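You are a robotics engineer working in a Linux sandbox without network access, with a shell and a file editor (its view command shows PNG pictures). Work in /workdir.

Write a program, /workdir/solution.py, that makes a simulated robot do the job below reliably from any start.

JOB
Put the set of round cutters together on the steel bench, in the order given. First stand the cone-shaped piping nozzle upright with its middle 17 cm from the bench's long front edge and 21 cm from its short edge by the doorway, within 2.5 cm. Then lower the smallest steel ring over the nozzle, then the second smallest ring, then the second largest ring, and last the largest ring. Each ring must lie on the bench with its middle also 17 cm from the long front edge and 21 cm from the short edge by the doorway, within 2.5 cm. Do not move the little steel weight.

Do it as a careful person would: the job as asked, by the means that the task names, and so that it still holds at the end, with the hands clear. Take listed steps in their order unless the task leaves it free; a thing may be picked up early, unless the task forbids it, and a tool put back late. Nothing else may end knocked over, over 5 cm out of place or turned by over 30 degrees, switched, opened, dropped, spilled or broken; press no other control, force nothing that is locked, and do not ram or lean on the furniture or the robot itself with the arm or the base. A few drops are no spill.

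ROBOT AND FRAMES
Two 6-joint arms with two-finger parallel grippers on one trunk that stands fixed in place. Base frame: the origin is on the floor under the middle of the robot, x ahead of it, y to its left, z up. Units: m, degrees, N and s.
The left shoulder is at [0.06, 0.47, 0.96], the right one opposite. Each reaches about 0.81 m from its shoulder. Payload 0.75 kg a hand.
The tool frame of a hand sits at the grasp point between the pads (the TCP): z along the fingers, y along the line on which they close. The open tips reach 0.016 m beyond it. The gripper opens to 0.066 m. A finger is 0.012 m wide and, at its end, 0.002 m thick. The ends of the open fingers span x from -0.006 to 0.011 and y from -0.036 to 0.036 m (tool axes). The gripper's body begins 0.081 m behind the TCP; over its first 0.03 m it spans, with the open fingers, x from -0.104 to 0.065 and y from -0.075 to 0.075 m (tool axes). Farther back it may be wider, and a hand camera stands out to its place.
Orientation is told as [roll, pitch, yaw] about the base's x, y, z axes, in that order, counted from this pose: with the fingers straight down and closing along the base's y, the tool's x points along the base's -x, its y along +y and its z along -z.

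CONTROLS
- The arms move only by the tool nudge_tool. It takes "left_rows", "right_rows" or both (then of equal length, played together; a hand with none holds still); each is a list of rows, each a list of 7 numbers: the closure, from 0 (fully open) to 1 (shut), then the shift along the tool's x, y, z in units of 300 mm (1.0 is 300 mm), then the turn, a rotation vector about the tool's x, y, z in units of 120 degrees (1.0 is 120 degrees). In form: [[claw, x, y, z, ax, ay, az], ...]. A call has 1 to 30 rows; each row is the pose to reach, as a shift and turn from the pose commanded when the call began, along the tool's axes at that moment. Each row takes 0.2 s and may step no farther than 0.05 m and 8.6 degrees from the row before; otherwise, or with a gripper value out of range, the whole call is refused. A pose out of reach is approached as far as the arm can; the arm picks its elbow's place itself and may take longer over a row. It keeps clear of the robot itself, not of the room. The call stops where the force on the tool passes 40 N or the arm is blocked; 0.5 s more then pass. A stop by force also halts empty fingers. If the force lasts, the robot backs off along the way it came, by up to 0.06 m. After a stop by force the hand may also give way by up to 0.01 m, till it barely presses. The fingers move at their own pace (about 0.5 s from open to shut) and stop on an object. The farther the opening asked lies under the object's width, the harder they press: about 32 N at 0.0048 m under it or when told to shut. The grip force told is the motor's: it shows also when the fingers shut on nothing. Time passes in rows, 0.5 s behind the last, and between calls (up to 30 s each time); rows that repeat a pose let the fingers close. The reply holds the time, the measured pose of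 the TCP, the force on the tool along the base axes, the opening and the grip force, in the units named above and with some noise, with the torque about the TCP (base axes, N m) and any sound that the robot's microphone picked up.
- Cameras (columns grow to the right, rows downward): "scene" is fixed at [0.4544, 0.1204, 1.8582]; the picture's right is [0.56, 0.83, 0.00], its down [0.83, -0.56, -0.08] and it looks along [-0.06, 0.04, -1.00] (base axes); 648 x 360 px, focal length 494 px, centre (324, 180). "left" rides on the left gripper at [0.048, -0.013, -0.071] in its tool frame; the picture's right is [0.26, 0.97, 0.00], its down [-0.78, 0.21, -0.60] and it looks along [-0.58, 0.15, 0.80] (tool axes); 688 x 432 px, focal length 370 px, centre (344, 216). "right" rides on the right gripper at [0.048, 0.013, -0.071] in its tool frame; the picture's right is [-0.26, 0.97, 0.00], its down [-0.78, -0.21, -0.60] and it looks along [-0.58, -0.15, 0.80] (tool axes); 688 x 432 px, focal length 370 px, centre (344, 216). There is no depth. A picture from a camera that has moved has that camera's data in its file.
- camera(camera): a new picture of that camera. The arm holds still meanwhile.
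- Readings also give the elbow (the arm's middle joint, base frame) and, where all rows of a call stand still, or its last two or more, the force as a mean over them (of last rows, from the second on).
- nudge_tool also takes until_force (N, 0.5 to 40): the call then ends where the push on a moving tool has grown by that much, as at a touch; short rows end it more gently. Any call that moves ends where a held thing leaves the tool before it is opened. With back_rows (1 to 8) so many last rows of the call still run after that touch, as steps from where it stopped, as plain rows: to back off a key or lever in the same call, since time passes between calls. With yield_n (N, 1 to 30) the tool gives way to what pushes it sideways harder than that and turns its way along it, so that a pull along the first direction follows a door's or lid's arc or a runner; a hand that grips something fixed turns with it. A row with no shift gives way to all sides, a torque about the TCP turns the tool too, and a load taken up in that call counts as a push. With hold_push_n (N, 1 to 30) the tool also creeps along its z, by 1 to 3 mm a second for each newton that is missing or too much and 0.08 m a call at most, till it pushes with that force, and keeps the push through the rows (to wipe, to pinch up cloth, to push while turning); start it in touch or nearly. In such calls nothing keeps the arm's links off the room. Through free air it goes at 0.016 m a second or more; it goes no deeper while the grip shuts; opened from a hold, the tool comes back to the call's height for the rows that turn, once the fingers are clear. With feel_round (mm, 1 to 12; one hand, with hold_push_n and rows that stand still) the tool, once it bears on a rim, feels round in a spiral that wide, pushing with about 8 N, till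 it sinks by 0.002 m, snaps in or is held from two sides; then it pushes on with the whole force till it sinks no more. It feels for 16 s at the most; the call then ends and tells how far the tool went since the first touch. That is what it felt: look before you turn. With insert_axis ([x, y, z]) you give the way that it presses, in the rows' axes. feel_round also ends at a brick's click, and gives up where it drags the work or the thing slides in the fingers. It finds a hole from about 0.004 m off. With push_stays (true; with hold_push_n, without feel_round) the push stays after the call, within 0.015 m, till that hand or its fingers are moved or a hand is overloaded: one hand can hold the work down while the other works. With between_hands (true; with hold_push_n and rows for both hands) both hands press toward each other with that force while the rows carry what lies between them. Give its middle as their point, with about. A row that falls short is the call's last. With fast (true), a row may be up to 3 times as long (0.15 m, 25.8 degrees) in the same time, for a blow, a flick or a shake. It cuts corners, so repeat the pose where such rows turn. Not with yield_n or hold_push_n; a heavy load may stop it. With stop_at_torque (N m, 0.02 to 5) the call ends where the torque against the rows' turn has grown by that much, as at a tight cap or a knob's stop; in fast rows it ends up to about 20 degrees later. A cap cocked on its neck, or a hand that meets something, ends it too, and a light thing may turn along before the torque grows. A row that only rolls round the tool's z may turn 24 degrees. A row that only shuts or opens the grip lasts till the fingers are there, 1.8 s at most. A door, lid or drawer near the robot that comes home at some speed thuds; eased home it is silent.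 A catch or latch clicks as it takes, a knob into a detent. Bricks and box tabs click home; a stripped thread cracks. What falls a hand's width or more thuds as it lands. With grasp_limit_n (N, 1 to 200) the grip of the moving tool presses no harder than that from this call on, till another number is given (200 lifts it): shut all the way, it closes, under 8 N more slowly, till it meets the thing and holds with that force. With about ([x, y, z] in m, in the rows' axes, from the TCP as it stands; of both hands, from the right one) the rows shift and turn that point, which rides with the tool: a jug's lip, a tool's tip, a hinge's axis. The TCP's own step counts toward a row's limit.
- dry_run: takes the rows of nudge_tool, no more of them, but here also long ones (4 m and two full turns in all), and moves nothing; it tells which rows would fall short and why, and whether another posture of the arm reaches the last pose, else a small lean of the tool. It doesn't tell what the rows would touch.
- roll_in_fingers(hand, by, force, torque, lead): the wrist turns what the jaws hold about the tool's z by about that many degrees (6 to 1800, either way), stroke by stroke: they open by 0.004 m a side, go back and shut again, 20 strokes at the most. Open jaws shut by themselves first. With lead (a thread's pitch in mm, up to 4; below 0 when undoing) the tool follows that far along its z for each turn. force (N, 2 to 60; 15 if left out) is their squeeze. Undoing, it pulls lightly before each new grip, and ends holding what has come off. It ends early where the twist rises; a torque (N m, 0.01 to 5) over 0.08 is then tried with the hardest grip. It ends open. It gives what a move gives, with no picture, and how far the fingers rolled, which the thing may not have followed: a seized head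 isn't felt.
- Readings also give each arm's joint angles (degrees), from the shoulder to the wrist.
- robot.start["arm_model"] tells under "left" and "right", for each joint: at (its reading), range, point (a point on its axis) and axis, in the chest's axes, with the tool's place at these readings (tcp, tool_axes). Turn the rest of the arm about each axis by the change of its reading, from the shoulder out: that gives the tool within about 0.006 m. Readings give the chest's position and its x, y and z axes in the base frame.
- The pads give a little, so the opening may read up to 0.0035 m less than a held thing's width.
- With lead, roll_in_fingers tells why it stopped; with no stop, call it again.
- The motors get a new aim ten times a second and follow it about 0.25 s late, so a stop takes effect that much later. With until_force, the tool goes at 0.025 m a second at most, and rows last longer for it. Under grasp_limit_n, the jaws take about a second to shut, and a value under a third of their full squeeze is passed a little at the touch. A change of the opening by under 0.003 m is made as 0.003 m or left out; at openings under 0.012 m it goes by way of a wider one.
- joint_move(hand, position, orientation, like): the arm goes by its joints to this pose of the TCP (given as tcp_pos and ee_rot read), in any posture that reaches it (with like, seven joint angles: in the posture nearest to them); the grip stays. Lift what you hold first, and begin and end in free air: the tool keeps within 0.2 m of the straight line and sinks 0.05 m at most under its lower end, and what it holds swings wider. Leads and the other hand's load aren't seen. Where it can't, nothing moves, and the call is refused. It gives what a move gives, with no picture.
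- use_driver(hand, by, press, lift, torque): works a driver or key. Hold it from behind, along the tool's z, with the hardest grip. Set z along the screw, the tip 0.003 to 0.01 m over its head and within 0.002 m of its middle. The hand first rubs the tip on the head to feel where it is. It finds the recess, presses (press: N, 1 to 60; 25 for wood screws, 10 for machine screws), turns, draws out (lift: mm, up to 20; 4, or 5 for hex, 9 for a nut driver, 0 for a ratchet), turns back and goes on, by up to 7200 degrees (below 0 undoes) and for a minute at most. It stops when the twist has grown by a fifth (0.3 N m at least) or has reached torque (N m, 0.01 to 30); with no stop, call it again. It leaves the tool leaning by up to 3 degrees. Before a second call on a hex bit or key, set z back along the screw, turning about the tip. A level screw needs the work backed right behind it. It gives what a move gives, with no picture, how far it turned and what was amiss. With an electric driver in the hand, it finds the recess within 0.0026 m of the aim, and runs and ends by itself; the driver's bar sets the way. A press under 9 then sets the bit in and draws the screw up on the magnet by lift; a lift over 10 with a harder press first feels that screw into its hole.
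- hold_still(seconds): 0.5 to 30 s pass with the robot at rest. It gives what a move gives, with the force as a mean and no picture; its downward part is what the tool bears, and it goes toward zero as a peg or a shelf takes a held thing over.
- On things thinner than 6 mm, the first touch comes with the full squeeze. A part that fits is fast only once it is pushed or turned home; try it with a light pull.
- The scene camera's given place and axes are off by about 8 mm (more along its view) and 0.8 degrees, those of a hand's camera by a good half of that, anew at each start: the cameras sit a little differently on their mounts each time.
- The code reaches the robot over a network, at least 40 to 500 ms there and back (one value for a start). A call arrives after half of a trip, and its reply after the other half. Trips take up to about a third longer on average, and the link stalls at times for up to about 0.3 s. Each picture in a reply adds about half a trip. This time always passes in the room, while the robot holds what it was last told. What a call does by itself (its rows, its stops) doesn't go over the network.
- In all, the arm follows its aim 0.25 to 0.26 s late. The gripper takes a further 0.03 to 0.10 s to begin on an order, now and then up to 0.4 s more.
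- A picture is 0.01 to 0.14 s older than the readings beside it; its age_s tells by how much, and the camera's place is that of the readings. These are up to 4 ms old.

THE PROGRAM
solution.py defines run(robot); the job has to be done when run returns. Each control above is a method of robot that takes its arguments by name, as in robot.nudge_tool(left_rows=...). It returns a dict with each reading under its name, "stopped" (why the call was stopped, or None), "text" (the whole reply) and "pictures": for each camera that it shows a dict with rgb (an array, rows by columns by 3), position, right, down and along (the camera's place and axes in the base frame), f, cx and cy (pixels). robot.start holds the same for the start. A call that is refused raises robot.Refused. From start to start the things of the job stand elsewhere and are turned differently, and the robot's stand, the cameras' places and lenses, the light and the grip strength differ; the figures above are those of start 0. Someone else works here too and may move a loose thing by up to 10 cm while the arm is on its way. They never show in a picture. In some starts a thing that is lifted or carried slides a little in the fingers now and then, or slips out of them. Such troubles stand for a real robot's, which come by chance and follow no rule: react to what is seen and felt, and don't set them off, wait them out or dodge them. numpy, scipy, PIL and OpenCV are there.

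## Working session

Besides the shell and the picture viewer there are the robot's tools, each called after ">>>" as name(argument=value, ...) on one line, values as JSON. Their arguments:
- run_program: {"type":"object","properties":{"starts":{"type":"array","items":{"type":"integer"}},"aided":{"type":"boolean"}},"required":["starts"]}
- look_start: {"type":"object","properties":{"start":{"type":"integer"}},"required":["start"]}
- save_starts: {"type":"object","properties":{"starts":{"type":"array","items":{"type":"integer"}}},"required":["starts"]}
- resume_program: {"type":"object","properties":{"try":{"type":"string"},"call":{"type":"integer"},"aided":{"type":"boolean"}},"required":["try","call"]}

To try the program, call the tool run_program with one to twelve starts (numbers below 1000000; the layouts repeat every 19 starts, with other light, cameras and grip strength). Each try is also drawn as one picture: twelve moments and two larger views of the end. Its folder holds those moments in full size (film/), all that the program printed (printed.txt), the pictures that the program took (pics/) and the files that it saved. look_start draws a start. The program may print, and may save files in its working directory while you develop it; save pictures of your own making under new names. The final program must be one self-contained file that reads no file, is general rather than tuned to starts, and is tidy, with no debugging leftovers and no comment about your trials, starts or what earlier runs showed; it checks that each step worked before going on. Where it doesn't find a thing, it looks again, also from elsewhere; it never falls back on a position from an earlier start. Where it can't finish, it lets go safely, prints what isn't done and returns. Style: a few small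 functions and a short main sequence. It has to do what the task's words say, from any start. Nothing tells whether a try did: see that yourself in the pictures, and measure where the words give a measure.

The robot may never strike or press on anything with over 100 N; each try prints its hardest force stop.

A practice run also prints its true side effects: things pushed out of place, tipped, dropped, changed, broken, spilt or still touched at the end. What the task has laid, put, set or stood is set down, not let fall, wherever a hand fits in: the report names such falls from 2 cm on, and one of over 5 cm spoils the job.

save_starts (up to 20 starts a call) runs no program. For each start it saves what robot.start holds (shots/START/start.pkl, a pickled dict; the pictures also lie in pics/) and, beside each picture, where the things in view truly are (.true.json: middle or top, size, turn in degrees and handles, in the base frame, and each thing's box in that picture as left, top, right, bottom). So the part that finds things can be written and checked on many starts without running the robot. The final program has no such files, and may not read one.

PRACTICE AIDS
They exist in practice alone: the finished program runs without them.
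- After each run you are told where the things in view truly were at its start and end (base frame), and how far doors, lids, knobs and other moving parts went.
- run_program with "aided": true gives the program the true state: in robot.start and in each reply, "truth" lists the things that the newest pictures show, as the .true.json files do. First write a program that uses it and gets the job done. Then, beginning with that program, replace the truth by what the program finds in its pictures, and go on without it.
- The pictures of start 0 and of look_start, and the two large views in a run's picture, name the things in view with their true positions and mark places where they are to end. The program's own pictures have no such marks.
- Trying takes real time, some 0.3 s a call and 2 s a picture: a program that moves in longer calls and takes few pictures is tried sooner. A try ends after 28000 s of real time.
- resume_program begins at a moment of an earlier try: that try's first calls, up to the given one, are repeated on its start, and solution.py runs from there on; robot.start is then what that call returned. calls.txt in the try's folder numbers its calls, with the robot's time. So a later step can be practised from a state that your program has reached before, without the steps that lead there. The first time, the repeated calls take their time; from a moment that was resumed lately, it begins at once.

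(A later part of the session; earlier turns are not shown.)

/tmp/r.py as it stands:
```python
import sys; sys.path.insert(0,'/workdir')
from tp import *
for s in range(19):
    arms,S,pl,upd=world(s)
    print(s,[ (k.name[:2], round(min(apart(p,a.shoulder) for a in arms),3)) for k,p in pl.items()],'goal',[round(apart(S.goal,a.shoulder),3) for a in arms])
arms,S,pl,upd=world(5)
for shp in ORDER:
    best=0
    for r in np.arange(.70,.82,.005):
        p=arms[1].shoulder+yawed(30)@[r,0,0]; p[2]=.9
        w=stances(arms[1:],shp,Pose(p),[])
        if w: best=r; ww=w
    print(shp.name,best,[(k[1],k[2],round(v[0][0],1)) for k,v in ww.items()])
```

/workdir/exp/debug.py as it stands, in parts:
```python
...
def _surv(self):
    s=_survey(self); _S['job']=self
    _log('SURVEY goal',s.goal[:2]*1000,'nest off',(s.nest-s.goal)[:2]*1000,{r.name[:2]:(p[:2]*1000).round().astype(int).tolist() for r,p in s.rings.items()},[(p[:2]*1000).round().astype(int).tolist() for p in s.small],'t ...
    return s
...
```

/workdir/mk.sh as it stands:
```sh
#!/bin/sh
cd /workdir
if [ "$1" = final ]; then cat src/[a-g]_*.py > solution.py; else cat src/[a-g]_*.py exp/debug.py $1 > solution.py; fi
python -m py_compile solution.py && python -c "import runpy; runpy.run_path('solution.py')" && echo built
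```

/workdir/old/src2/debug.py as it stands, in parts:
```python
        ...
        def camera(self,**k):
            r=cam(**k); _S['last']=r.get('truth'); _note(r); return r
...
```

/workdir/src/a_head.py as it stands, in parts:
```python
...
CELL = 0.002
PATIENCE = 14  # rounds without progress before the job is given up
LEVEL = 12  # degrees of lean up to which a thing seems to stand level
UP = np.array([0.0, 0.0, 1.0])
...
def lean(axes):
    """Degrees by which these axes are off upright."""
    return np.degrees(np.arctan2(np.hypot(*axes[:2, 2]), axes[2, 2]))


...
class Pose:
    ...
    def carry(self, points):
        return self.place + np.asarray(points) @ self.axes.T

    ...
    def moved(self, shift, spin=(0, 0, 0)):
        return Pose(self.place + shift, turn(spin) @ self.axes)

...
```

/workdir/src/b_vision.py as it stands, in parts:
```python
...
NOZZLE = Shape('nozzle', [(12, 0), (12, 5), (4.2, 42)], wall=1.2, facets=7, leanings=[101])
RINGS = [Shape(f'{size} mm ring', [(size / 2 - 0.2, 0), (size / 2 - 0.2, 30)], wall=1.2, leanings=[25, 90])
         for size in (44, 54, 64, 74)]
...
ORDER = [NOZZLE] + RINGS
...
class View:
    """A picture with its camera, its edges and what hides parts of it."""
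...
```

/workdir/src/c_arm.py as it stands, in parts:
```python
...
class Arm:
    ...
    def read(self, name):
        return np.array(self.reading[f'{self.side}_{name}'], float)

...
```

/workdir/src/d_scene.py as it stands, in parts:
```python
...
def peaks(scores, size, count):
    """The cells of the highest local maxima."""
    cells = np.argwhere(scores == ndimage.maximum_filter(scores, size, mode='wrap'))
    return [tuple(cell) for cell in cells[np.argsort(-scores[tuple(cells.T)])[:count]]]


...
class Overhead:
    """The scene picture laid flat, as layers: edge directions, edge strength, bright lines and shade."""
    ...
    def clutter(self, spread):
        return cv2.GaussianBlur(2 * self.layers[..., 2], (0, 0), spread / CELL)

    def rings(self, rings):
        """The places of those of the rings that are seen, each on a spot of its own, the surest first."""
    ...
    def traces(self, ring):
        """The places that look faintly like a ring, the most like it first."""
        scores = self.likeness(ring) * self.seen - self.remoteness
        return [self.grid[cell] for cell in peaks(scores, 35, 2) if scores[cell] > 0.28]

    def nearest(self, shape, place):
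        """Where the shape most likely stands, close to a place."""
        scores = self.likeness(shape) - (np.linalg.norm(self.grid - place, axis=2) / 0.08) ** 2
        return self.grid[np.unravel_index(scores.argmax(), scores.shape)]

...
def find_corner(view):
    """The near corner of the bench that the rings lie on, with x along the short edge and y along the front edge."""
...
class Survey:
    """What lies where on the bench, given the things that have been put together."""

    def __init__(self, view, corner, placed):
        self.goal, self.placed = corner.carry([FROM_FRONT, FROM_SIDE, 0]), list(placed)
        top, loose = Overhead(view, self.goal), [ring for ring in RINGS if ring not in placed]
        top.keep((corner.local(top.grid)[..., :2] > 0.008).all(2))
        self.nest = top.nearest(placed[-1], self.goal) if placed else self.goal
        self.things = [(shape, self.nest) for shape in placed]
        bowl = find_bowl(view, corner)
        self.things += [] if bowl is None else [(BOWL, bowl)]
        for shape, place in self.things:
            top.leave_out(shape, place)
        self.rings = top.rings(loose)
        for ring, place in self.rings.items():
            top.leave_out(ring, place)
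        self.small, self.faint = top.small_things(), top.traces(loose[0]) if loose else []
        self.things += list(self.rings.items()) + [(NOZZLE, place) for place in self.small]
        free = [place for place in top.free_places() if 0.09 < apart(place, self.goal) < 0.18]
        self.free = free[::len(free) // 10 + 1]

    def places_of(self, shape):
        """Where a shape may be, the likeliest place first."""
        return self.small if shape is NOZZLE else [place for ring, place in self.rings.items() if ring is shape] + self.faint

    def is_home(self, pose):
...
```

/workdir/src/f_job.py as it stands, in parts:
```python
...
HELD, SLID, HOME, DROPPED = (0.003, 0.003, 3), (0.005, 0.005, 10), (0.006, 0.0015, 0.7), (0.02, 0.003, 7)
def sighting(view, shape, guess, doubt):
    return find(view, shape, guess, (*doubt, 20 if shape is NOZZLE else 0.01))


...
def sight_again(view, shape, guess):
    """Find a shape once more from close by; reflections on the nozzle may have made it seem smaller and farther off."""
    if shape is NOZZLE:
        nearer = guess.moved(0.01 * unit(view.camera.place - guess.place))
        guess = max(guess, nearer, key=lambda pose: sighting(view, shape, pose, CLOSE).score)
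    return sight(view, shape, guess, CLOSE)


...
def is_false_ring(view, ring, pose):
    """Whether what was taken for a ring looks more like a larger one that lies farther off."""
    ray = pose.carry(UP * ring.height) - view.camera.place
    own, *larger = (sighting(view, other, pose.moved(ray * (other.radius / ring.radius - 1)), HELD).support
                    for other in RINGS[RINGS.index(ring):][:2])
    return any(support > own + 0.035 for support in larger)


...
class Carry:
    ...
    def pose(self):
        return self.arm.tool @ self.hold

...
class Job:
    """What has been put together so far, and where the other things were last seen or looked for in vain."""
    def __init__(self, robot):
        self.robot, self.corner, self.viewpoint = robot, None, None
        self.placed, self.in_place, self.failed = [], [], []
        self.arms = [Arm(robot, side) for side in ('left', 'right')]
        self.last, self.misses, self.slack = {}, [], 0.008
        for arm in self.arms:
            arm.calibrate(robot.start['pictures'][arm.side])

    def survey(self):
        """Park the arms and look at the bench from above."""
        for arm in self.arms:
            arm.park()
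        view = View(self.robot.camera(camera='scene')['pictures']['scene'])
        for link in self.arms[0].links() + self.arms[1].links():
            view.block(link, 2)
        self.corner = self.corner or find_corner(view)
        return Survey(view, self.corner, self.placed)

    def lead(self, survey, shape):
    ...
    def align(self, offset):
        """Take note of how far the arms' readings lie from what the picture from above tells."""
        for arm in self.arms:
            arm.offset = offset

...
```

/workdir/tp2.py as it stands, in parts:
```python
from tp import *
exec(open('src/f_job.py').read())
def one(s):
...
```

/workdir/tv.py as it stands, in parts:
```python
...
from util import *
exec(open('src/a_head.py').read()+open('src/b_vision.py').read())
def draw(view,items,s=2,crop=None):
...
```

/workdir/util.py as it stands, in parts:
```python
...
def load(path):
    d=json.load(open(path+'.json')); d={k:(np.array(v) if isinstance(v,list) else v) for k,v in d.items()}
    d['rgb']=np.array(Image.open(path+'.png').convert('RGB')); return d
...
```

```bash
cd /workdir; export OMP_NUM_THREADS=1 OPENBLAS_NUM_THREADS=1; python - <<'E'
s=open('src/d_scene.py').read()
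s=s.replace('''    def nearest(self, shape, place):''','''    def arrivals(self, earlier):
        """The places where something lies that an earlier picture did not show."""
        gain = (self.clutter(0.012) - earlier.clutter(0.012)) * ndimage.minimum_filter(earlier.seen, 25) - self.remoteness
        return [self.grid[cell] for cell in peaks(gain, 35, 2) if gain[cell] > 0.2]

    def nearest(self, shape, place):''',1)
s=s.replace('''    """What lies where on the bench, given the things that have been put together."""

    def __init__(self, view, corner, placed):''','''    """What lies where on the bench, given how it looked at first and the things that have been put together."""

    def __init__(self, view, first_view, corner, placed):''',1)
s=s.replace('''top.traces(loose[0]) if loose else []
''','''top.traces(loose[0]) if loose else []
        self.new = top.arrivals(Overhead(first_view))
''',1)
s=s.replace('''        return self.small if shape is NOZZLE else [place for ring, place in self.rings.items() if ring is shape] + self.faint
''','''        if shape is NOZZLE:
            return self.small + self.new
        return [place for ring, place in self.rings.items() if ring is shape] + self.new + self.faint
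''',1)
open('src/d_scene.py','w').write(s)
s=open('src/f_job.py').read()
s=s.replace('''    """Whether what was taken for a ring looks more like a larger one that lies farther off."""
    ray = pose.carry(UP * ring.height) - view.camera.place
    own, *larger = (sighting(view, other, pose.moved(ray * (other.radius / ring.radius - 1)), HELD).support
                    for other in RINGS[RINGS.index(ring):][:2])
    return any(support > own + 0.035 for support in larger)
''','''    """Whether what was taken for a ring looks more like a larger one farther off or, if fallen, like stray edges."""
    ray = pose.carry(UP * ring.height) - view.camera.place
    own, *larger = (sighting(view, other, pose.moved(ray * (other.radius / ring.radius - 1)), HELD)
                    for other in RINGS[RINGS.index(ring):][:2])
    stray = lean(pose.axes) > 50 and (own.support < 0.61 or own.share < 0.8)
    return stray or any(seen.support > own.support + 0.035 for seen in larger)
''',1)
s=s.replace("self.robot, self.corner, self.viewpoint = robot, None, None","self.robot, self.first_view, self.corner, self.viewpoint = robot, None, None, None",1)
s=s.replace('''        self.corner = self.corner or find_corner(view)
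        return Survey(view, self.corner, self.placed)
''','''        self.corner, self.first_view = self.corner or find_corner(view), self.first_view or view
        return Survey(view, self.first_view, self.corner, self.placed)
''',1)
open('src/f_job.py','w').write(s)
s=open('exp/debug.py').read()
s=s.replace("for p in s.small],'t'","for p in s.small],'new',[(p[:2]*1000).round().astype(int).tolist() for p in s.new],'t'")
open('exp/debug.py','w').write(s)
E
diff -ru old/src9 src; grep -n "Survey(" *.py exp/*.py | grep -v solution; cat exp/drop.py; cat exp/resume.py; cat /tmp/x.py
```

```text
diff -ru old/src9/d_scene.py src/d_scene.py
--- old/src9/d_scene.py	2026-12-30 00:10:13.341031446 +0000
+++ src/d_scene.py	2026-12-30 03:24:53.183598001 +0000
@@ -93,6 +93,11 @@
         scores = self.likeness(ring) * self.seen - self.remoteness
         return [self.grid[cell] for cell in peaks(scores, 35, 2) if scores[cell] > 0.28]
 
+    def arrivals(self, earlier):
+        """The places where something lies that an earlier picture did not show."""
+        gain = (self.clutter(0.012) - earlier.clutter(0.012)) * ndimage.minimum_filter(earlier.seen, 25) - self.remoteness
+        return [self.grid[cell] for cell in peaks(gain, 35, 2) if gain[cell] > 0.2]
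+
     def nearest(self, shape, place):
         """Where the shape most likely stands, close to a place."""
         scores = self.likeness(shape) - (np.linalg.norm(self.grid - place, axis=2) / 0.08) ** 2
@@ -169,9 +174,9 @@
 
 
 class Survey:
-    """What lies where on the bench, given the things that have been put together."""
+    """What lies where on the bench, given how it looked at first and the things that have been put together."""
 
-    def __init__(self, view, corner, placed):
+    def __init__(self, view, first_view, corner, placed):
         self.goal, self.placed = corner.carry([FROM_FRONT, FROM_SIDE, 0]), list(placed)
         top, loose = Overhead(view, self.goal), [ring for ring in RINGS if ring not in placed]
         top.keep((corner.local(top.grid)[..., :2] > 0.008).all(2))
@@ -185,13 +190,16 @@
         for ring, place in self.rings.items():
             top.leave_out(ring, place)
         self.small, self.faint = top.small_things(), top.traces(loose[0]) if loose else []
+        self.new = top.arrivals(Overhead(first_view))
         self.things += list(self.rings.items()) + [(NOZZLE, place) for place in self.small]
         free = [place for place in top.free_places() if 0.09 < apart(place, self.goal) < 0.18]
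         self.free = free[::len(free) // 10 + 1]
 
     def places_of(self, shape):
         """Where a shape may be, the likeliest place first."""
-        return self.small if shape is NOZZLE else [place for ring, place in self.rings.items() if ring is shape] + self.faint
+        if shape is NOZZLE:
+            return self.small + self.new
+        return [place for ring, place in self.rings.items() if ring is shape] + self.new + self.faint
 
     def is_home(self, pose):
         """Whether a ring at this pose lies flat on the bench round the things that were put together."""
diff -ru old/src9/f_job.py src/f_job.py
--- old/src9/f_job.py	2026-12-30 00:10:13.341129821 +0000
+++ src/f_job.py	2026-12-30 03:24:53.186778861 +0000
@@ -19,6 +19,14 @@
     return seen.pose if plain and abs(seen.pose.place[2] - guess.place[2]) < 0.002 + 2 * doubt[1] else None
 
 
+def sight_again(view, shape, guess):
+    """Find a shape once more from close by; reflections on the nozzle may have made it seem smaller and farther off."""
+    if shape is NOZZLE:
+        nearer = guess.moved(0.01 * unit(view.camera.place - guess.place))
+        guess = max(guess, nearer, key=lambda pose: sighting(view, shape, pose, CLOSE).score)
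+    return sight(view, shape, guess, CLOSE)
+
+
 def nested(shape):
     """A shape as it shows in the nest."""
     return shape if shape is NOZZLE else Nest([(shape, Pose(np.zeros(3)))])
@@ -34,11 +42,12 @@
 
 
 def is_false_ring(view, ring, pose):
-    """Whether what was taken for a ring looks more like a larger one that lies farther off."""
+    """Whether what was taken for a ring looks more like a larger one farther off or, if fallen, like stray edges."""
     ray = pose.carry(UP * ring.height) - view.camera.place
-    own, *larger = (sighting(view, other, pose.moved(ray * (other.radius / ring.radius - 1)), HELD).support
+    own, *larger = (sighting(view, other, pose.moved(ray * (other.radius / ring.radius - 1)), HELD)
                     for other in RINGS[RINGS.index(ring):][:2])
-    return any(support > own + 0.035 for support in larger)
+    stray = lean(pose.axes) > 50 and (own.support < 0.61 or own.share < 0.8)
+    return stray or any(seen.support > own.support + 0.035 for seen in larger)
 
 
 def ways_to_lie(shape, place):
@@ -148,7 +157,7 @@
         arm.grip(gape(shape))
         arm.travel(self.grasp(pose) @ Pose([0, 0, -0.045]))
         arm.settle(self.grasp(pose) @ Pose([0, 0, -0.03]), within=0.003)
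-        pose = sight(arm.look(), shape, pose, CLOSE)
+        pose = sight_again(arm.look(), shape, pose)
         if pose is None:
             raise Trouble(f'the {shape.name} is no longer where it was')
         arm.settle(self.grasp(pose), within=0.002)
@@ -255,7 +264,7 @@
     """What has been put together so far, and where the other things were last seen or looked for in vain."""
 
     def __init__(self, robot):
-        self.robot, self.corner, self.viewpoint = robot, None, None
+        self.robot, self.first_view, self.corner, self.viewpoint = robot, None, None, None
         self.placed, self.in_place, self.failed = [], [], []
         self.arms = [Arm(robot, side) for side in ('left', 'right')]
         self.last, self.misses, self.slack = {}, [], 0.008
@@ -269,8 +278,8 @@
         view = View(self.robot.camera(camera='scene')['pictures']['scene'])
         for link in self.arms[0].links() + self.arms[1].links():
             view.block(link, 2)
-        self.corner = self.corner or find_corner(view)
-        return Survey(view, self.corner, self.placed)
+        self.corner, self.first_view = self.corner or find_corner(view), self.first_view or view
+        return Survey(view, self.first_view, self.corner, self.placed)
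 
     def lead(self, survey, shape):
         """The most likely pose of a shape among those that were searched least; where the hand keeps failing comes later."""
tg.py:8:    v=View(load(fs[0][:-4])); c=find_corner(v); sv=Survey(v,c,[])
tg2.py:11:    v=View(load(f[:-4])); c=find_corner(v); sv=Survey(v,c,[])
tmv.py:8:        sv=Survey(View(load(f[:-4])),c,[]); mm=lambda p:((p-sv.goal)[:2]*1000).round().astype(int).tolist()
tprof.py:10:    t=time.time(); Survey(v,C,[]); print('survey',time.time()-t)
tsv.py:7:    T,c0,ex,ey=layout(s); sv=Survey(View(load(c['f'][:-4])),Pose(*c['corner']),[])

# practice only: let go of a carried thing at a random moment
_D=dict(left=None,rng=None,todo=None,rows=None)
_take,_letgo,_send2=Carry.take,Carry.let_go,Arm.send
def take(self,pose):
    if _D['rng'] is None:
        _D['rng']=g=np.random.default_rng(int(abs(self.arm.robot.start['left_tcp_pos'][0])*1e4)+SEED)
        _D['todo']=[ORDER[k] for k in g.choice(5,size=DROPS,replace=False,p=ODDS)]; print('WILL DROP',[s.name for s in _D['todo']])
    _D['carry']=self
    if self.shape in _D['todo'] and self.plan.nests: _D['todo'].remove(self.shape); _D['rows']=int(_D['rng'].integers(3,13 if self.shape is NOZZLE else 24))
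    _take(self,pose)
def let_go(self): _D['rows']=None; _letgo(self)
def send(self,aims,**k):
    c=_D.get('carry')
    if _D['rows'] is None or not c.origin: return _send2(self,aims,**k)
    if _D['rows']>=len(aims): _D['rows']-=len(aims); return _send2(self,aims,**k)
    n,_D['rows']=_D['rows'],None; aims=aims[:n+3]
    rows=[[self.claw if i<n else 1-min(gape(c.shape),0.066)/0.066,*(self.aim.local(a.place)/0.3).tolist(),*(np.degrees(turn_between(self.aim.axes,a.axes)@self.aim.axes)/120).tolist()] for i,a in enumerate(aims)]
    self.reading=self.robot.nudge_tool(**{f'{self.side}_rows':rows}); self.aim=self.told if self.reading['stopped'] else aims[-1]
    _send2(self,[self.aim]*4)
    print('DROPPED',c.shape.name,(c.pose.place-c.plan.end.place)*1000); raise Trouble('practice drop')
Carry.take,Carry.let_go,Arm.send=take,let_go,send

_run1=_run
def _run(robot):
    st=pickle.load(open(f'/workdir/shots/{START}/start.pkl','rb')); cur=dict(robot.start); cur.pop('pictures',None)
    class R:
        start={**st}
        def __getattr__(s,k): return getattr(robot,k)
    r=R(); init=Job.__init__
    def __init__(self,rb):
        init(self,rb); R.start={**st,**cur}
        for a in self.arms: a.reading=R.start; a.aim=a.told
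        SETUP(self)
    Job.__init__=__init__
    _run1(r)
SEED=0; DROPS=2; ODDS=[.25,.3,.15,.15,.15]
```

```bash
cd /workdir; ls shots | wc -l; sed -n 108,120p runs/039_start43/calls.txt | cut -c1-150; grep -n "^SURVEY\|^PLAN" runs/039_start43/log.txt | head -8; grep -n "offset" runs/039_start43/log.txt | head -5; grep -n joint_move runs/039_start43/log.txt | head
```

```text
60
108 370.0 s nudge_tool
109 370.6 s camera
110 372.8 s nudge_tool
111 374.9 s nudge_tool
112 376.8 s nudge_tool
113 381.0 s nudge_tool
114 381.4 s camera
115 399.2 s nudge_tool
116 399.6 s camera
117 412.8 s nudge_tool
118 413.1 s camera
119 448.8 s nudge_tool
120 450.7 s nudge_tool
3:SURVEY goal [592.3 -71.2] nest off [0. 0.] {'74': [444, -140], '44': [638, -14], '54': [488, -58], '64': [530, -136]} [[686, 116], [716, 142]] t 44 call 3
4:PLAN nozzle l +55/0 s6.5 ASIDE
18:SURVEY goal [592.3 -71.2] nest off [0. 0.] {'44': [638, -16], '74': [444, -140], '54': [488, -58], '64': [530, -136]} [[630, 38], [716, 142]] t 178 call 14
19:PLAN nozzle l +55/0 s6.2 ASIDE
43:SURVEY goal [592.3 -71.2] nest off [0. 0.] {'74': [444, -140], '44': [638, -14], '64': [530, -136], '54': [488, -58]} [[542, 22], [716, 142]] t 367 call 36
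44:PLAN nozzle r +40/0 s2.5
67:SURVEY goal [592.3 -71.2] nest off [ 7.7 -4.8] {'44': [638, -14], '74': [444, -140], '64': [530, -136], '54': [488, -58]} [[716, 142]] t 529 call 57
83:SURVEY goal [592.3 -71.2] nest off [ 7.7 -4.8] {'74': [444, -140], '44': [638, -16], '64': [530, -136], '54': [488, -58]} [[716, 142]] t 639 call 70
5:    [686. 116. 900.] [536.  26.] offset [0. 0. 0.] twist [0. 0. 0.]
20:    [630.  38. 900.] [536.  26.] offset [  1.1 -15.6   3.4] twist [-1.3 -0.9  0. ]
45:    [542.  22. 900.] [592.3 -71.2] offset [ -2.7 -14.2  -3.4] twist [0. 0. 0.]
111:    [ 590. -324.  900.] [594. -78.] offset [ -0.7 -11.2  -3.2] twist [-2.7 -2.3  0. ]
124:    [ 662.5 -380.4  920.7] [ 680.2 -383.3] offset [ -0.7 -11.2  -0.6] twist [-2.7 -2.3  0. ]
1:   joint_move left None [5.7, -32.3, 0.0, 114.2, 0.0, 98.8, -0.2]
2:   joint_move right None [6.3, -32.3, 0.0, 114.2, 0.0, 99.2, 0.1]
```

```bash
cd /workdir; export OMP_NUM_THREADS=1 OPENBLAS_NUM_THREADS=1; sed -n 88,95p runs/039_start43/calls.txt; cat exp/resume.py > /tmp/r.py; cat >> /tmp/r.py <<'E'
START=43
def SETUP(job):
    sys.path.insert(0,'/workdir'); import util
    job.first_view=View(util.load('/workdir/runs/039_start43/pics/003_scene')); job.corner=find_corner(job.first_view)
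    job.placed=[NOZZLE]; job.align(np.array([-0.7,-11.2,-3.2])/1000)
_step0=Job.step
def _step1(self):
    if len(self.placed)>=2: self.in_place=ORDER; return
    _step0(self)
Job.step=_step1
E
./mk.sh /tmp/r.py
```

```text
88 241.2 s nudge_tool
89 243.1 s nudge_tool
90 245.2 s nudge_tool
91 247.1 s nudge_tool
92 252.6 s nudge_tool
93 252.9 s camera
94 267.0 s nudge_tool
95 268.4 s nudge_tool
built
```

>>> resume_program(try="039_start43", call=92)

```text
start 43: the program ran to its end; ended at 730 s after 100 calls; force stops 0; side effects: ring tipped; picture: runs/040_start43/film.png
truly, at the start (base frame, m): star piping nozzle middle [0.685, 0.11, 0.921], turned 120.0 degrees; main bench top [1.145, 0.156, 0.9], turned -45.0 degrees; pastry ring middle [0.636, -0.022, 0.915], turned 1.0 degrees; pastry ring middle [0.484, -0.066, 0.915], turned 164.0 degrees; pastry ring middle [0.528, -0.146, 0.915], turned -45.0 degrees; pastry ring middle [0.44, -0.15, 0.915], turned -45.0 degrees; bench scraper middle [0.646, -0.178, 0.911], turned -55.0 degrees
truly, at the end (base frame, m): star piping nozzle middle [0.594, -0.087, 0.921], turned 118.0 degrees; main bench top [1.145, 0.156, 0.9], turned -45.0 degrees; pastry ring middle [0.573, 0.017, 0.921], turned 173.0 degrees; pastry ring middle [0.484, -0.066, 0.915], turned 164.0 degrees; pastry ring middle [0.528, -0.146, 0.915], turned -45.0 degrees; pastry ring middle [0.44, -0.15, 0.915], turned -45.0 degrees
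#3 PLAN 44 mm  r +60/0 s28.0 ASIDE
#7 Trouble: the 44 mm ring is not where it seemed to be
#9 PLAN 44 mm  r -35/0 s2.9
#14 Trouble: the 44 mm ring is not where it seemed to be
#17 PLAN 44 mm  r +35/0 s1.7 ASIDE
#19 Trouble: the 44 mm ring is out of reach
#21 Trouble: the 44 mm ring is out of reach
#22 Trouble: the 44 mm ring is out of reach
#23 PLAN 44 mm  r -35/0 s2.9
#28 Trouble: the 44 mm ring is not where it seemed to be
#31 Trouble: the 44 mm ring is out of reach
#32 PLAN 44 mm  l +50/0 s6.2 ASIDE
#36 Trouble: the 44 mm ring is not where it seemed to be
#38 Trouble: the 44 mm ring is out of reach
#39 Trouble: the 44 mm ring is out of reach
#40 PLAN 44 mm  l +60/0 s20.1 ASIDE
#42 PLAN 44 mm  r +55/0 s19.8 ASIDE
#44 Trouble: the 44 mm ring is out of reach
#47 PLAN 44 mm  l +45/0 s2.3 ASIDE
#49 PLAN 44 mm  r +140/0 s30.5 ASIDE lean 88>88
#74 PLAN nozzle r +35/0 s2.0
#95 PLAN 44 mm  r +40/0 s5.3 ASIDE
#99 Trouble: the 44 mm ring is not where it seemed to be
#100 Not done. Not seen in place: nozzle, 44 mm ring, 54 mm ring, 64 mm ring, 74 mm ring.
#100 real 2747 pics 21
```

```bash
cd /workdir; grep -v "^ #" runs/040_start43/log.txt | cut -c1-210 | head -150
```

```text
   joint_move left None [6.4, -33.6, 0.0, 114.7, -0.4, 99.2, 0.3]
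   joint_move right None [5.3, -32.3, 0.0, 114.4, 0.5, 99.4, -0.6]
SURVEY goal [592.3 -71.2] nest off [ 1.7 -6.8] {'74': [444, -140], '64': [530, -136], '54': [488, -58]} [[716, 142]] new [[668, 0]] t 878 call 3
PLAN 44 mm  r +60/0 s28.0 ASIDE
    [668.   0. 900.] [ 566. -244.] offset [ -0.7 -11.2  -3.2] twist [0. 0. 0.]
   pic0 44 mm ring sup 0.56 share 1.00 d [13.4 -4.8 39.5] [ 2.1  2.4 -0. ] lean 3 inspect
   pic0 44 mm ring sup 0.59 share 0.91 d [-13.4  -4.5  -2.7] [ 0.   1.6 -4.2] lean 88 seek
   pic0 44 mm ring sup 0.59 share 0.91 d [ 0.   0.  -0.1] [ 0.   0.1 -0.1] lean 88 is_false_ring
   pic0 54 mm ring sup 0.38 share 0.92 d [-1.4 -0.3 -0.1] [0.1 0.4 1.7] lean 88 is_false_ring
   pic1 44 mm ring sup 0.42 share 1.00 d [-3.8 11.   1.6] [-3.3  0.7 -0. ] lean 3 inspect
   pic1 44 mm ring sup 0.57 share 0.93 d [-15.1  -3.   -1.4] [-0.   3.3 -5.2] lean 93 seek
   pic1 44 mm ring sup 0.61 share 0.93 d [-15.2  -5.7  -3.4] [-0.   3.7 -5.3] lean 86 seek
   pic1 44 mm ring sup 0.61 share 0.93 d [-0. -0.  0.] [-0.  0. -0.] lean 86 is_false_ring
   pic1 54 mm ring sup 0.35 share 0.95 d [-0.4  0.2  1.2] [-0.1 -1.5  0.5] lean 88 is_false_ring
Trouble: the 44 mm ring is not where it seemed to be
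SURVEY goal [592.3 -71.2] nest off [ 1.7 -6.8] {'74': [444, -140], '64': [530, -136], '54': [488, -58]} [[716, 142]] new [[668, 0]] t 1041 call 9
PLAN 44 mm  r -35/0 s2.9
    [ 580. -314.  900.] [594. -78.] offset [ -0.7 -11.2  -3.2] twist [0. 0. 0.]
   pic2 44 mm ring sup 0.00 share 0.00 d [  9.8 -75.4   7.5] [ 0.4 -2.1  0. ] lean 2 inspect
   pic3 44 mm ring sup 0.38 share 0.48 d [-55.5  53.2   4.5] [ 1.3 -2.7 -0. ] lean 3 inspect
   pic3 44 mm ring sup 0.74 share 0.65 d [ 80.3 -48.    2.5] [ 15.7  -9.  -18.8] lean 72 seek
   pic3 44 mm ring sup 0.72 share 0.67 d [ 84.5 -48.7   3.2] [  8.5 -14.7  12.8] lean 107 seek
   pic3 44 mm ring sup 0.72 share 0.54 d [0.3 0.2 0.2] [-0.1 -0.   0.2] lean 72 is_false_ring
   pic3 54 mm ring sup 0.71 share 0.60 d [-3.8 -3.7 -1.7] [ 1.  -1.2  0.2] lean 71 is_false_ring
Trouble: the 44 mm ring is not where it seemed to be
SURVEY goal [592.3 -71.2] nest off [ 1.7 -6.8] {'74': [444, -140], '64': [530, -136], '54': [488, -58]} [[716, 142]] new [[668, 0]] t 1217 call 17
PLAN 44 mm  r +35/0 s1.7 ASIDE
    [592.3 -71.2 900. ] [ 566. -244.] offset [ -0.7 -11.2  -3.2] twist [0. 0. 0.]
   pic4 44 mm ring sup 0.34 share 1.00 d [39.2 36.2 14. ] [-4.2 -2.8  0. ] lean 5 inspect
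   pic4 44 mm ring sup 0.61 share 1.00 d [67.4 56.9  0.2] [ 0.   0.5 -7. ] lean 90 seek
   pic4 44 mm ring sup 0.60 share 1.00 d [67.8 53.5 -0.4] [-0.   0.9 -7. ] lean 89 seek
   pic4 44 mm ring sup 0.61 share 1.00 d [65.4 49.4  0.2] [ 0.3  0.6 22.8] lean 91 seek
   pic4 44 mm ring sup 0.61 share 1.00 d [ 0.3  0.2 -0.1] [ 0.   0.1 -0. ] lean 91 is_false_ring
   pic4 54 mm ring sup 0.50 share 1.00 d [-2.2  1.6 -0.7] [-0.3 -1.8 -5.1] lean 89 is_false_ring
Trouble: the 44 mm ring is out of reach
SURVEY goal [592.3 -71.2] nest off [ 1.7 -6.8] {'74': [444, -140], '64': [530, -136], '54': [488, -58]} [[716, 142]] new [[668, 0]] t 1328 call 21
Trouble: the 44 mm ring is out of reach
SURVEY goal [592.3 -71.2] nest off [ 1.7 -6.8] {'74': [444, -140], '64': [530, -136], '54': [488, -58], '44': [582, -314]} [[550, -302], [716, 142]] new [[668, -2]] t 1356 call 22
Trouble: the 44 mm ring is out of reach
SURVEY goal [592.3 -71.2] nest off [ 1.7 -6.8] {'74': [444, -140], '64': [530, -136], '54': [488, -58]} [[716, 142]] new [[668, 0]] t 1389 call 23
PLAN 44 mm  r -35/0 s2.9
    [ 598. -330.  900.] [594. -78.] offset [ -0.7 -11.2  -3.2] twist [0. 0. 0.]
   pic5 44 mm ring sup 0.00 share 0.00 d [  8.2 -70.6   9.4] [ 2.9 -1.7  0. ] lean 3 inspect
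   pic5 44 mm ring sup 0.78 share 0.56 d [ 64.  -31.3   1.6] [ 14.2  -8.2 -18.8] lean 74 seek
   pic5 44 mm ring sup 0.81 share 0.41 d [ 73.7 -24.6   2.2] [-13.5  -7.8   5.9] lean 106 seek
   pic5 44 mm ring sup 0.76 share 0.58 d [ 68.5 -33.    1.7] [  8.1 -14.1  10.4] lean 106 seek
   pic5 44 mm ring sup 0.76 share 0.46 d [ 72.4 -20.8   3.9] [ -5.5  -9.5 -21.7] lean 79 seek
   pic5 44 mm ring sup 0.78 share 0.56 d [ 0. -0.  0.] [ 0.  -0.  -0.1] lean 74 is_false_ring
   pic5 54 mm ring sup 0.85 share 0.49 d [-4.5 -3.6 -1.7] [ 0.5 -0.6  0. ] lean 73 is_false_ring
   pic6 44 mm ring sup 0.38 share 0.48 d [-54.   48.3  15.1] [-0.4 -2.1 -0. ] lean 2 inspect
   pic6 44 mm ring sup 0.70 share 0.65 d [ 69.3 -27.1   2.8] [-5.1 -2.9 10.2] lean 84 seek
   pic6 44 mm ring sup 0.72 share 0.75 d [ 74.  -21.1   2.7] [ -2.6  -4.6 -18.7] lean 85 seek
   pic6 44 mm ring sup 0.72 share 0.75 d [-0.   0.   0.2] [-0.  -0.  -0.1] lean 85 is_false_ring
   pic6 54 mm ring sup 0.67 share 0.69 d [-3.7  4.7 -0.6] [-0.2 -0.2 -0.4] lean 84 is_false_ring
Trouble: the 44 mm ring is not where it seemed to be
SURVEY goal [592.3 -71.2] nest off [ 1.7 -6.8] {'74': [444, -140], '64': [530, -136], '54': [488, -58]} [[716, 142]] new [[668, 0]] t 1578 call 31
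Trouble: the 44 mm ring is out of reach
SURVEY goal [592.3 -71.2] nest off [ 1.7 -6.8] {'74': [444, -140], '64': [530, -136], '54': [488, -58]} [[716, 142]] new [[668, 0]] t 1605 call 32
PLAN 44 mm  l +50/0 s6.2 ASIDE
    [712. 150. 900.] [536.  26.] offset [ -0.7 -11.2  -3.2] twist [0. 0. 0.]
   pic7 44 mm ring sup 0.80 share 1.00 d [62.1 12.1 43.3] [ 1.3  0.6 -0. ] lean 1 inspect
   pic7 44 mm ring sup 0.75 share 1.00 d [66.2 13.3 31.2] [  5.  -14.   -2.3] lean 12 seek
   pic7 44 mm ring sup 0.74 share 1.00 d [56.6  8.1 30.6] [-14.7  24.    6.3] lean 14 seek
   pic7 44 mm ring sup 0.78 share 1.00 d [64.5  7.3 31.2] [-15.7  -2.3   2.7] lean 12 seek
   pic7 44 mm ring sup 0.76 share 1.00 d [67.4  9.5 31. ] [ -7.1 -10.5   0.4] lean 12 seek
   pic8 44 mm ring sup 0.25 share 0.76 d [-17.7 -15.8  -9.5] [ 1.8  2.2 -0. ] lean 3 inspect
   pic8 44 mm ring sup 0.71 share 1.00 d [61.9 30.5 38.2] [ 4.8 -7.8 -2.3] lean 18 seek
   pic8 44 mm ring sup 0.68 share 1.00 d [62.6 27.9 38. ] [-4.3 -5.5  0.5] lean 18 seek
Trouble: the 44 mm ring is not where it seemed to be
SURVEY goal [592.3 -71.2] nest off [ 1.7 -6.8] {'74': [444, -140], '64': [530, -136], '54': [488, -58]} [[716, 142]] new [[668, 0]] t 1762 call 38
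Trouble: the 44 mm ring is out of reach
SURVEY goal [592.3 -71.2] nest off [ 1.7 -6.8] {'74': [444, -140], '64': [530, -136], '54': [488, -58]} [[716, 142]] new [[668, 0]] t 1794 call 39
Trouble: the 44 mm ring is out of reach
SURVEY goal [592.3 -71.2] nest off [ 1.7 -6.8] {'74': [444, -140], '64': [530, -136], '54': [488, -58]} [[716, 142]] new [[668, -2]] t 1825 call 40
PLAN 44 mm  l +60/0 s20.1 ASIDE
    [684.7  55.  900. ] [536.  26.] offset [ -0.7 -11.2  -3.2] twist [0. 0. 0.]
   pic9 44 mm ring sup 0.66 share 0.82 d [-37.9 -54.9   4.8] [4.7 0.3 0. ] lean 5 inspect
   pic9 44 mm ring sup 0.69 share 0.85 d [ 0.2 -0.1  0.8] [3.7 1.1 0.1] lean 9 is_false_ring
   pic9 54 mm ring sup 0.67 share 0.88 d [-0.2  1.6 -1. ] [ 2.  -0.4 -0. ] lean 7 is_false_ring
PLAN 44 mm  r +55/0 s19.8 ASIDE
    [647.2  -5.5 900. ] [ 566. -244.] offset [ -0.7 -11.2  12.6] twist [0. 0. 0.]
   pic10 44 mm ring sup 0.42 share 1.00 d [ 2.3  7.6 39.7] [ 1.4  4.9 -0. ] lean 5 inspect
   pic10 44 mm ring sup 0.69 share 1.00 d [  7.7  -0.  -16.9] [-0.   2.8 -6.2] lean 93 seek
   pic10 44 mm ring sup 0.66 share 1.00 d [  9.5   4.2 -18.3] [ 1.5  2.5 23.7] lean 87 seek
   pic10 44 mm ring sup 0.66 share 1.00 d [  7.4  -3.3 -18.3] [ 0.   2.8 -6.3] lean 87 seek
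   pic10 44 mm ring sup 0.69 share 1.00 d [  5.8  -7.4 -16.9] [ 1.5  2.6 23.7] lean 93 seek
   pic10 44 mm ring sup 0.69 share 1.00 d [-0.1 -0.   0. ] [-0.  -0.  -0.1] lean 93 is_false_ring
   pic10 54 mm ring sup 0.55 share 1.00 d [-4.6  0.6  0.1] [-0.5 -2.2 -4.3] lean 91 is_false_ring
Trouble: the 44 mm ring is out of reach
SURVEY goal [592.3 -71.2] nest off [ 1.7 -6.8] {'74': [444, -140], '54': [488, -58], '64': [530, -136]} [[716, 142]] new [[668, 0]] t 2001 call 47
PLAN 44 mm  l +45/0 s2.3 ASIDE
    [600.   63.8 900. ] [536.  26.] offset [ -0.7 -11.2  -5.8] twist [-3.8 -2.8  0. ]
   pic11 44 mm ring sup 0.54 share 1.00 d [ 19.4 -42.3  34.7] [ 6.   2.6 -0. ] lean 7 inspect
   pic11 44 mm ring sup 0.65 share 1.00 d [ 23.1 -51.5  24.8] [-6.   7.5  1.6] lean 16 seek
   pic11 44 mm ring sup 0.60 share 1.00 d [ 24.9 -48.4  21.3] [1.  1.2 0.6] lean 26 seek
   pic11 44 mm ring sup 0.80 share 1.00 d [ 54.7 -77.3  14.3] [ 0.  -1.7 -5.3] lean 88 seek
   pic11 44 mm ring sup 0.68 share 1.00 d [ 48.1 -69.7  13. ] [18.1  0.   0.7] lean 72 seek
   pic11 44 mm ring sup 0.77 share 1.00 d [ 49.8 -66.5  17.4] [-0.2 -0.2 26.8] lean 90 seek
   pic11 44 mm ring sup 0.78 share 1.00 d [ 47.6 -73.7  17.4] [-0.  -0.2 -3.7] lean 90 seek
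   pic11 44 mm ring sup 0.68 share 1.00 d [ 48.5 -73.3  22.3] [19.3  0.   3. ] lean 109 seek
   pic11 44 mm ring sup 0.76 share 1.00 d [ 46.5 -80.   16.8] [-0.6 -1.  25.9] lean 89 seek
   pic11 44 mm ring sup 0.79 share 1.00 d [ 0.1 -0.1 -0. ] [ 0.   0.1 -0. ] lean 88 is_false_ring
   pic11 54 mm ring sup 0.61 share 1.00 d [-1.4 -3.6 -0.4] [-0.5 -4.   2.5] lean 84 is_false_ring
PLAN 44 mm  r +140/0 s30.5 ASIDE lean 88>88
    [639.7 -13.5 921.8] [563.4  11.2] offset [ -0.7 -11.2   8.5] twist [0. 0. 0.]
   pic12 44 mm ring sup 0.58 share 1.00 d [  3.    8.7 -10. ] [ 0.3  2.9 -1.1] lean 91 inspect
   pic12 44 mm ring sup 0.58 share 1.00 d [0.1 0.  0. ] [0.  0.2 0.1] lean 91 is_false_ring
   pic12 54 mm ring sup 0.56 share 1.00 d [-2.7  1.1 -0.8] [-0.4 -3.3 -2.1] lean 88 is_false_ring
   pic13 44 mm ring sup 0.63 share 1.00 d [  1.4   8.5 -11. ] [ 0.2  2.6 -0.3] lean 91 inspect
   pic13 44 mm ring sup 0.62 share 1.00 d [-0. -0.  0.] [0. 0. 0.] lean 91 is_false_ring
   pic13 54 mm ring sup 0.59 share 1.00 d [-1.9  0.2  0.2] [-0.1 -1.4 -0.6] lean 89 is_false_ring
   pic14 44 mm ring sup 0.65 share 1.00 d [2.  1.7 1.7] [ 0.1  1.  -0.7] lean 92 sight_again
   pic15 44 mm ring sup 0.69 share 0.84 d [-3.1 -1.7 -2.3] [-0.3  0.   1.3] lean 90 check
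   pic15 44 mm ring sup 0.68 share 0.84 d [-3.1 -1.6 -2.3] [-0.3  0.   1.2] lean 90 check
SURVEY goal [592.3 -71.2] nest off [ 13.7 -12.8] {'74': [444, -140], '54': [488, -58], '64': [530, -136], '44': [578, -312]} [[550, -302], [716, 142]] new [[576, 26]] t 2368 call 73
SURVEY goal [592.3 -71.2] nest off [0. 0.] {'74': [444, -140], '64': [530, -136], '54': [488, -58], '44': [596, -328]} [[606, -84], [566, -316], [716, 142]] new [[576, 26], [606, -82]] t 2391 call 74
PLAN nozzle r +35/0 s2.0
    [606. -84. 900.] [592.3 -71.2] offset [ -0.7 -11.2  -3. ] twist [0. 0. 0.]
   pic16 nozzle sup 0.76 share 1.00 d [-0.7 -1.1  0.2] [ 2.  -0.2 14. ] lean 2 inspect
   pic16 nozzle sup 0.74 share 1.00 d [ 0.2  0.2 -0.1] [0.1 0.1 0.4] lean 2 is_false_nozzle
   pic16 weight sup 0.31 share 1.00 d [-1.3  0.2  0.2] [0.8 0.6 0. ] lean 1 is_false_nozzle
   pic17 nozzle sup 0.78 share 1.00 d [-1.3  3.8  1.7] [-0.4  0.8 -0.2] lean 1 <lambda>
   pic17 nozzle sup 0.77 share 1.00 d [ 5.4  6.5 -4.3] [-0.   0.2 -0.2] lean 0 <lambda>
   pic17 nozzle sup 0.78 share 1.00 d [-1.3  3.8  1.7] [-0.4  0.8 -0.2] lean 1 sight_again
   pic18 nozzle sup 0.81 share 0.90 d [ 1.   0.6 -0.4] [-1.5  2.9  0.9] lean 5 check
   pic18 nozzle sup 0.78 share 0.88 d [ 0.8  0.5 -0.5] [-2.2  4.4  1. ] lean 7 check
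SURVEY goal [592.3 -71.2] nest off [ 3.7 -6.8] {'74': [444, -140], '64': [530, -136], '54': [488, -58]} [[716, 142]] new [[574, 26]] t 2595 call 95
PLAN 44 mm  r +40/0 s5.3 ASIDE
    [574.  26. 900.] [ 566. -244.] offset [ -1.4 -15.1  -4. ] twist [-1.6  1.1  0. ]
   pic19 44 mm ring sup 0.34 share 1.00 d [16.2  5.7 -4.1] [ 0.5  2.7 -0. ] lean 3 inspect
   pic19 44 mm ring sup 0.57 share 1.00 d [ 7.4 -0.2 -3.2] [ 0.2 -0.1 17.4] lean 90 seek
   pic19 44 mm ring sup 0.57 share 1.00 d [-0.1  1.8 -3.1] [  0.1  -0.  -12.4] lean 90 seek
   pic19 44 mm ring sup 0.60 share 1.00 d [-3.8  1.5 -2.2] [-0.5  0.3 18. ] lean 89 seek
   pic19 44 mm ring sup 0.59 share 1.00 d [ 3.4 -0.6 -2.2] [ -0.7   0.  -11.8] lean 89 seek
   pic19 44 mm ring sup 0.59 share 1.00 d [-0.  -0.1  0.1] [ 0. -0. -0.] lean 89 is_false_ring
   pic19 54 mm ring sup 0.45 share 1.00 d [ 2.4  5.1 -0.2] [ 3.4 -0.7  4. ] lean 93 is_false_ring
   pic20 44 mm ring sup 0.40 share 1.00 d [16.2  3.4 -6.7] [-0.1  1.2  0. ] lean 1 inspect
   pic20 44 mm ring sup 0.57 share 1.00 d [-9.6 -7.4  6.5] [ 5.   4.5 -2.3] lean 30 seek
   pic20 44 mm ring sup 0.59 share 1.00 d [-3.3 -3.1 -3.6] [ -0.7   0.  -10.8] lean 91 seek
   pic20 44 mm ring sup 0.59 share 1.00 d [ 0.1  0.  -0.1] [-0.   0.  -0.2] lean 91 is_false_ring
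   pic20 54 mm ring sup 0.48 share 1.00 d [ 0.2 -6.2 -0.8] [-0.2  0.  -0.5] lean 91 is_false_ring
Trouble: the 44 mm ring is not where it seemed to be
Not done. Not seen in place: nozzle, 44 mm ring, 54 mm ring, 64 mm ring, 74 mm ring.
real 2747 pics 21
```

View /workdir/runs/040_start43/film.png

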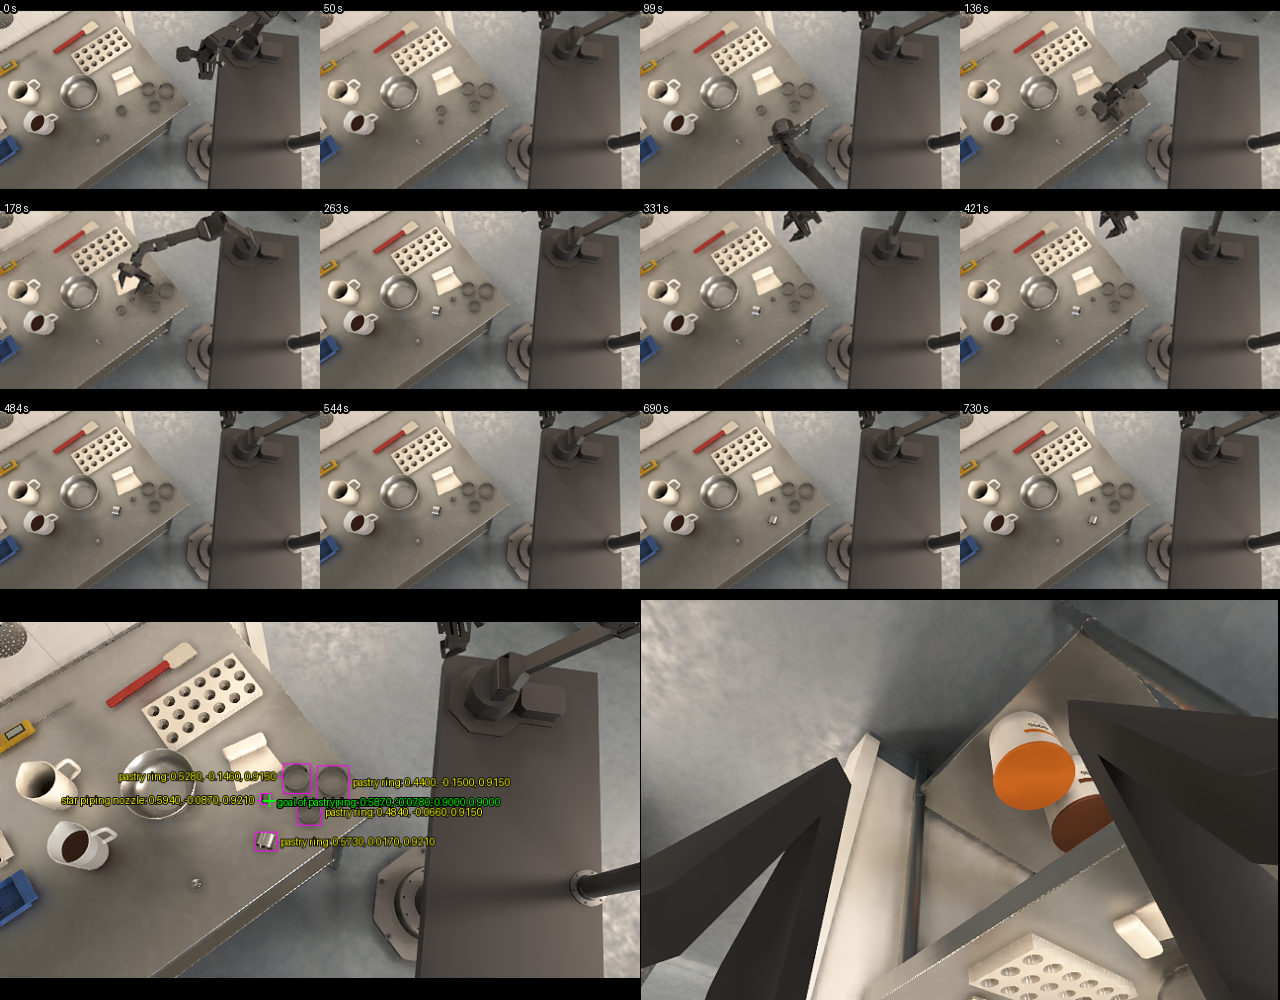

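```bash
cd /workdir; export OMP_NUM_THREADS=1 OPENBLAS_NUM_THREADS=1; python - <<'E'
s=open('src/f_job.py').read()
old='''    """Whether what was taken for a ring looks more like a larger one farther off or, if fallen, like stray edges."""'''
new='''    """Whether what was taken for a ring looks more like a larger one farther off, or is fallen and too hidden to tell."""'''
assert old in s; s=s.replace(old,new)
old='''    stray = lean(pose.axes) > 50 and (own.support < 0.61 or own.share < 0.8)
    return stray or any(seen.support > own.support + 0.035 for seen in larger)
'''
new='''    return any(seen.support > own.support + 0.035 for seen in larger) or (lean(pose.axes) > 50 and own.share < 0.8)
'''
assert old in s; s=s.replace(old,new)
open('src/f_job.py','w').write(s)
s=open('src/a_head.py').read()
s=s.replace("PATIENCE = 14","PATIENCE = 20"); open('src/a_head.py','w').write(s)
E
./mk.sh /tmp/r.py
```

```text
built
```

>>> resume_program(try="039_start43", call=92)

```text
start 43: the program ran to its end; ended at 398 s after 43 calls; force stops 0; side effects: none; picture: runs/041_start43/film.png
truly, at the start (base frame, m): star piping nozzle middle [0.685, 0.11, 0.921], turned 120.0 degrees; main bench top [1.145, 0.156, 0.9], turned -45.0 degrees; pastry ring middle [0.636, -0.022, 0.915], turned 1.0 degrees; pastry ring middle [0.484, -0.066, 0.915], turned 164.0 degrees; pastry ring middle [0.528, -0.146, 0.915], turned -45.0 degrees; pastry ring middle [0.44, -0.15, 0.915], turned -45.0 degrees; bench scraper middle [0.646, -0.178, 0.911], turned -55.0 degrees
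truly, at the end (base frame, m): star piping nozzle middle [0.606, -0.085, 0.921], turned 113.0 degrees; main bench top [1.145, 0.156, 0.9], turned -45.0 degrees; pastry ring middle [0.607, -0.084, 0.915], turned -82.0 degrees; pastry ring middle [0.484, -0.066, 0.915], turned 164.0 degrees; pastry ring middle [0.528, -0.146, 0.915], turned -45.0 degrees; pastry ring middle [0.44, -0.15, 0.915], turned -45.0 degrees
#3 PLAN 44 mm  r +60/0 s28.0 ASIDE
#5 PLAN 44 mm  r -35/0 s21.9 lean 87>0
#32 THREAD 44 True [  0.1  -0.7 -17.8]
#43 Done.
#43 real 516 pics 9
```

```bash
cd /workdir; export OMP_NUM_THREADS=1 OPENBLAS_NUM_THREADS=1; ./mk.sh final && cp solution.py old/final_042.py && mkdir -p old/src11 && cp src/*.py old/src11/; diff old/final_037.py solution.py; grep -n "open(\|pickle\|truth\|import " solution.py; cat meas.py
```

```text
built
14c14
< PATIENCE = 14  # rounds without progress before the job is given up
---
> PATIENCE = 20  # rounds without progress before the job is given up
652a653,657
>     def arrivals(self, earlier):
>         """The places where something lies that an earlier picture did not show."""
>         gain = (self.clutter(0.012) - earlier.clutter(0.012)) * ndimage.minimum_filter(earlier.seen, 25) - self.remoteness
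>         return [self.grid[cell] for cell in peaks(gain, 35, 2) if gain[cell] > 0.2]
> 
729c734
<     """What lies where on the bench, given the things that have been put together."""
---
>     """What lies where on the bench, given how it looked at first and the things that have been put together."""
731c736
<     def __init__(self, view, corner, placed):
---
>     def __init__(self, view, first_view, corner, placed):
744a750
>         self.new = top.arrivals(Overhead(first_view))
751c757,759
<         return self.small if shape is NOZZLE else [place for ring, place in self.rings.items() if ring is shape] + self.faint
---
>         if shape is NOZZLE:
>             return self.small + self.new
>         return [place for ring, place in self.rings.items() if ring is shape] + self.new + self.faint
911a920,927
> def sight_again(view, shape, guess):
>     """Find a shape once more from close by; reflections on the nozzle may have made it seem smaller and farther off."""
>     if shape is NOZZLE:
>         nearer = guess.moved(0.01 * unit(view.camera.place - guess.place))
>         guess = max(guess, nearer, key=lambda pose: sighting(view, shape, pose, CLOSE).score)
>     return sight(view, shape, guess, CLOSE)
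> 
> 
927c943
<     """Whether what was taken for a ring looks more like a larger one that lies farther off."""
---
>     """Whether what was taken for a ring looks more like a larger one farther off, or is fallen and too hidden to tell."""
929c945
<     own, *larger = (sighting(view, other, pose.moved(ray * (other.radius / ring.radius - 1)), HELD).support
---
>     own, *larger = (sighting(view, other, pose.moved(ray * (other.radius / ring.radius - 1)), HELD)
931c947
<     return any(support > own + 0.035 for support in larger)
---
>     return any(seen.support > own.support + 0.035 for seen in larger) or (lean(pose.axes) > 50 and own.share < 0.8)
1041c1057
<         pose = sight(arm.look(), shape, pose, CLOSE)
---
>         pose = sight_again(arm.look(), shape, pose)
1148c1164
<         self.robot, self.corner, self.viewpoint = robot, None, None
---
>         self.robot, self.first_view, self.corner, self.viewpoint = robot, None, None, None
1162,1163c1178,1179
<         self.corner = self.corner or find_corner(view)
<         return Survey(view, self.corner, self.placed)
---
>         self.corner, self.first_view = self.corner or find_corner(view), self.first_view or view
>         return Survey(view, self.first_view, self.corner, self.placed)
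2:import itertools
4:import cv2
5:import numpy as np
6:from scipy import ndimage
7:from scipy.linalg import block_diag
8:from scipy.optimize import linear_sum_assignment
9:from scipy.spatial.transform import Rotation
import sys,re
from util import *
# usage: meas.py < pasted "start: x y x y ..." lines
for line in sys.stdin:
    s,*v=line.split(); s=int(s); v=np.array(v,float).reshape(-1,2)
    T,c,ex,ey=layout(s); g=(c+.17*ex+.21*ey)[:2]
    print(s,'goal',g.round(3),'mm off',(np.linalg.norm(v-g,axis=1)*1000).round().astype(int))
```

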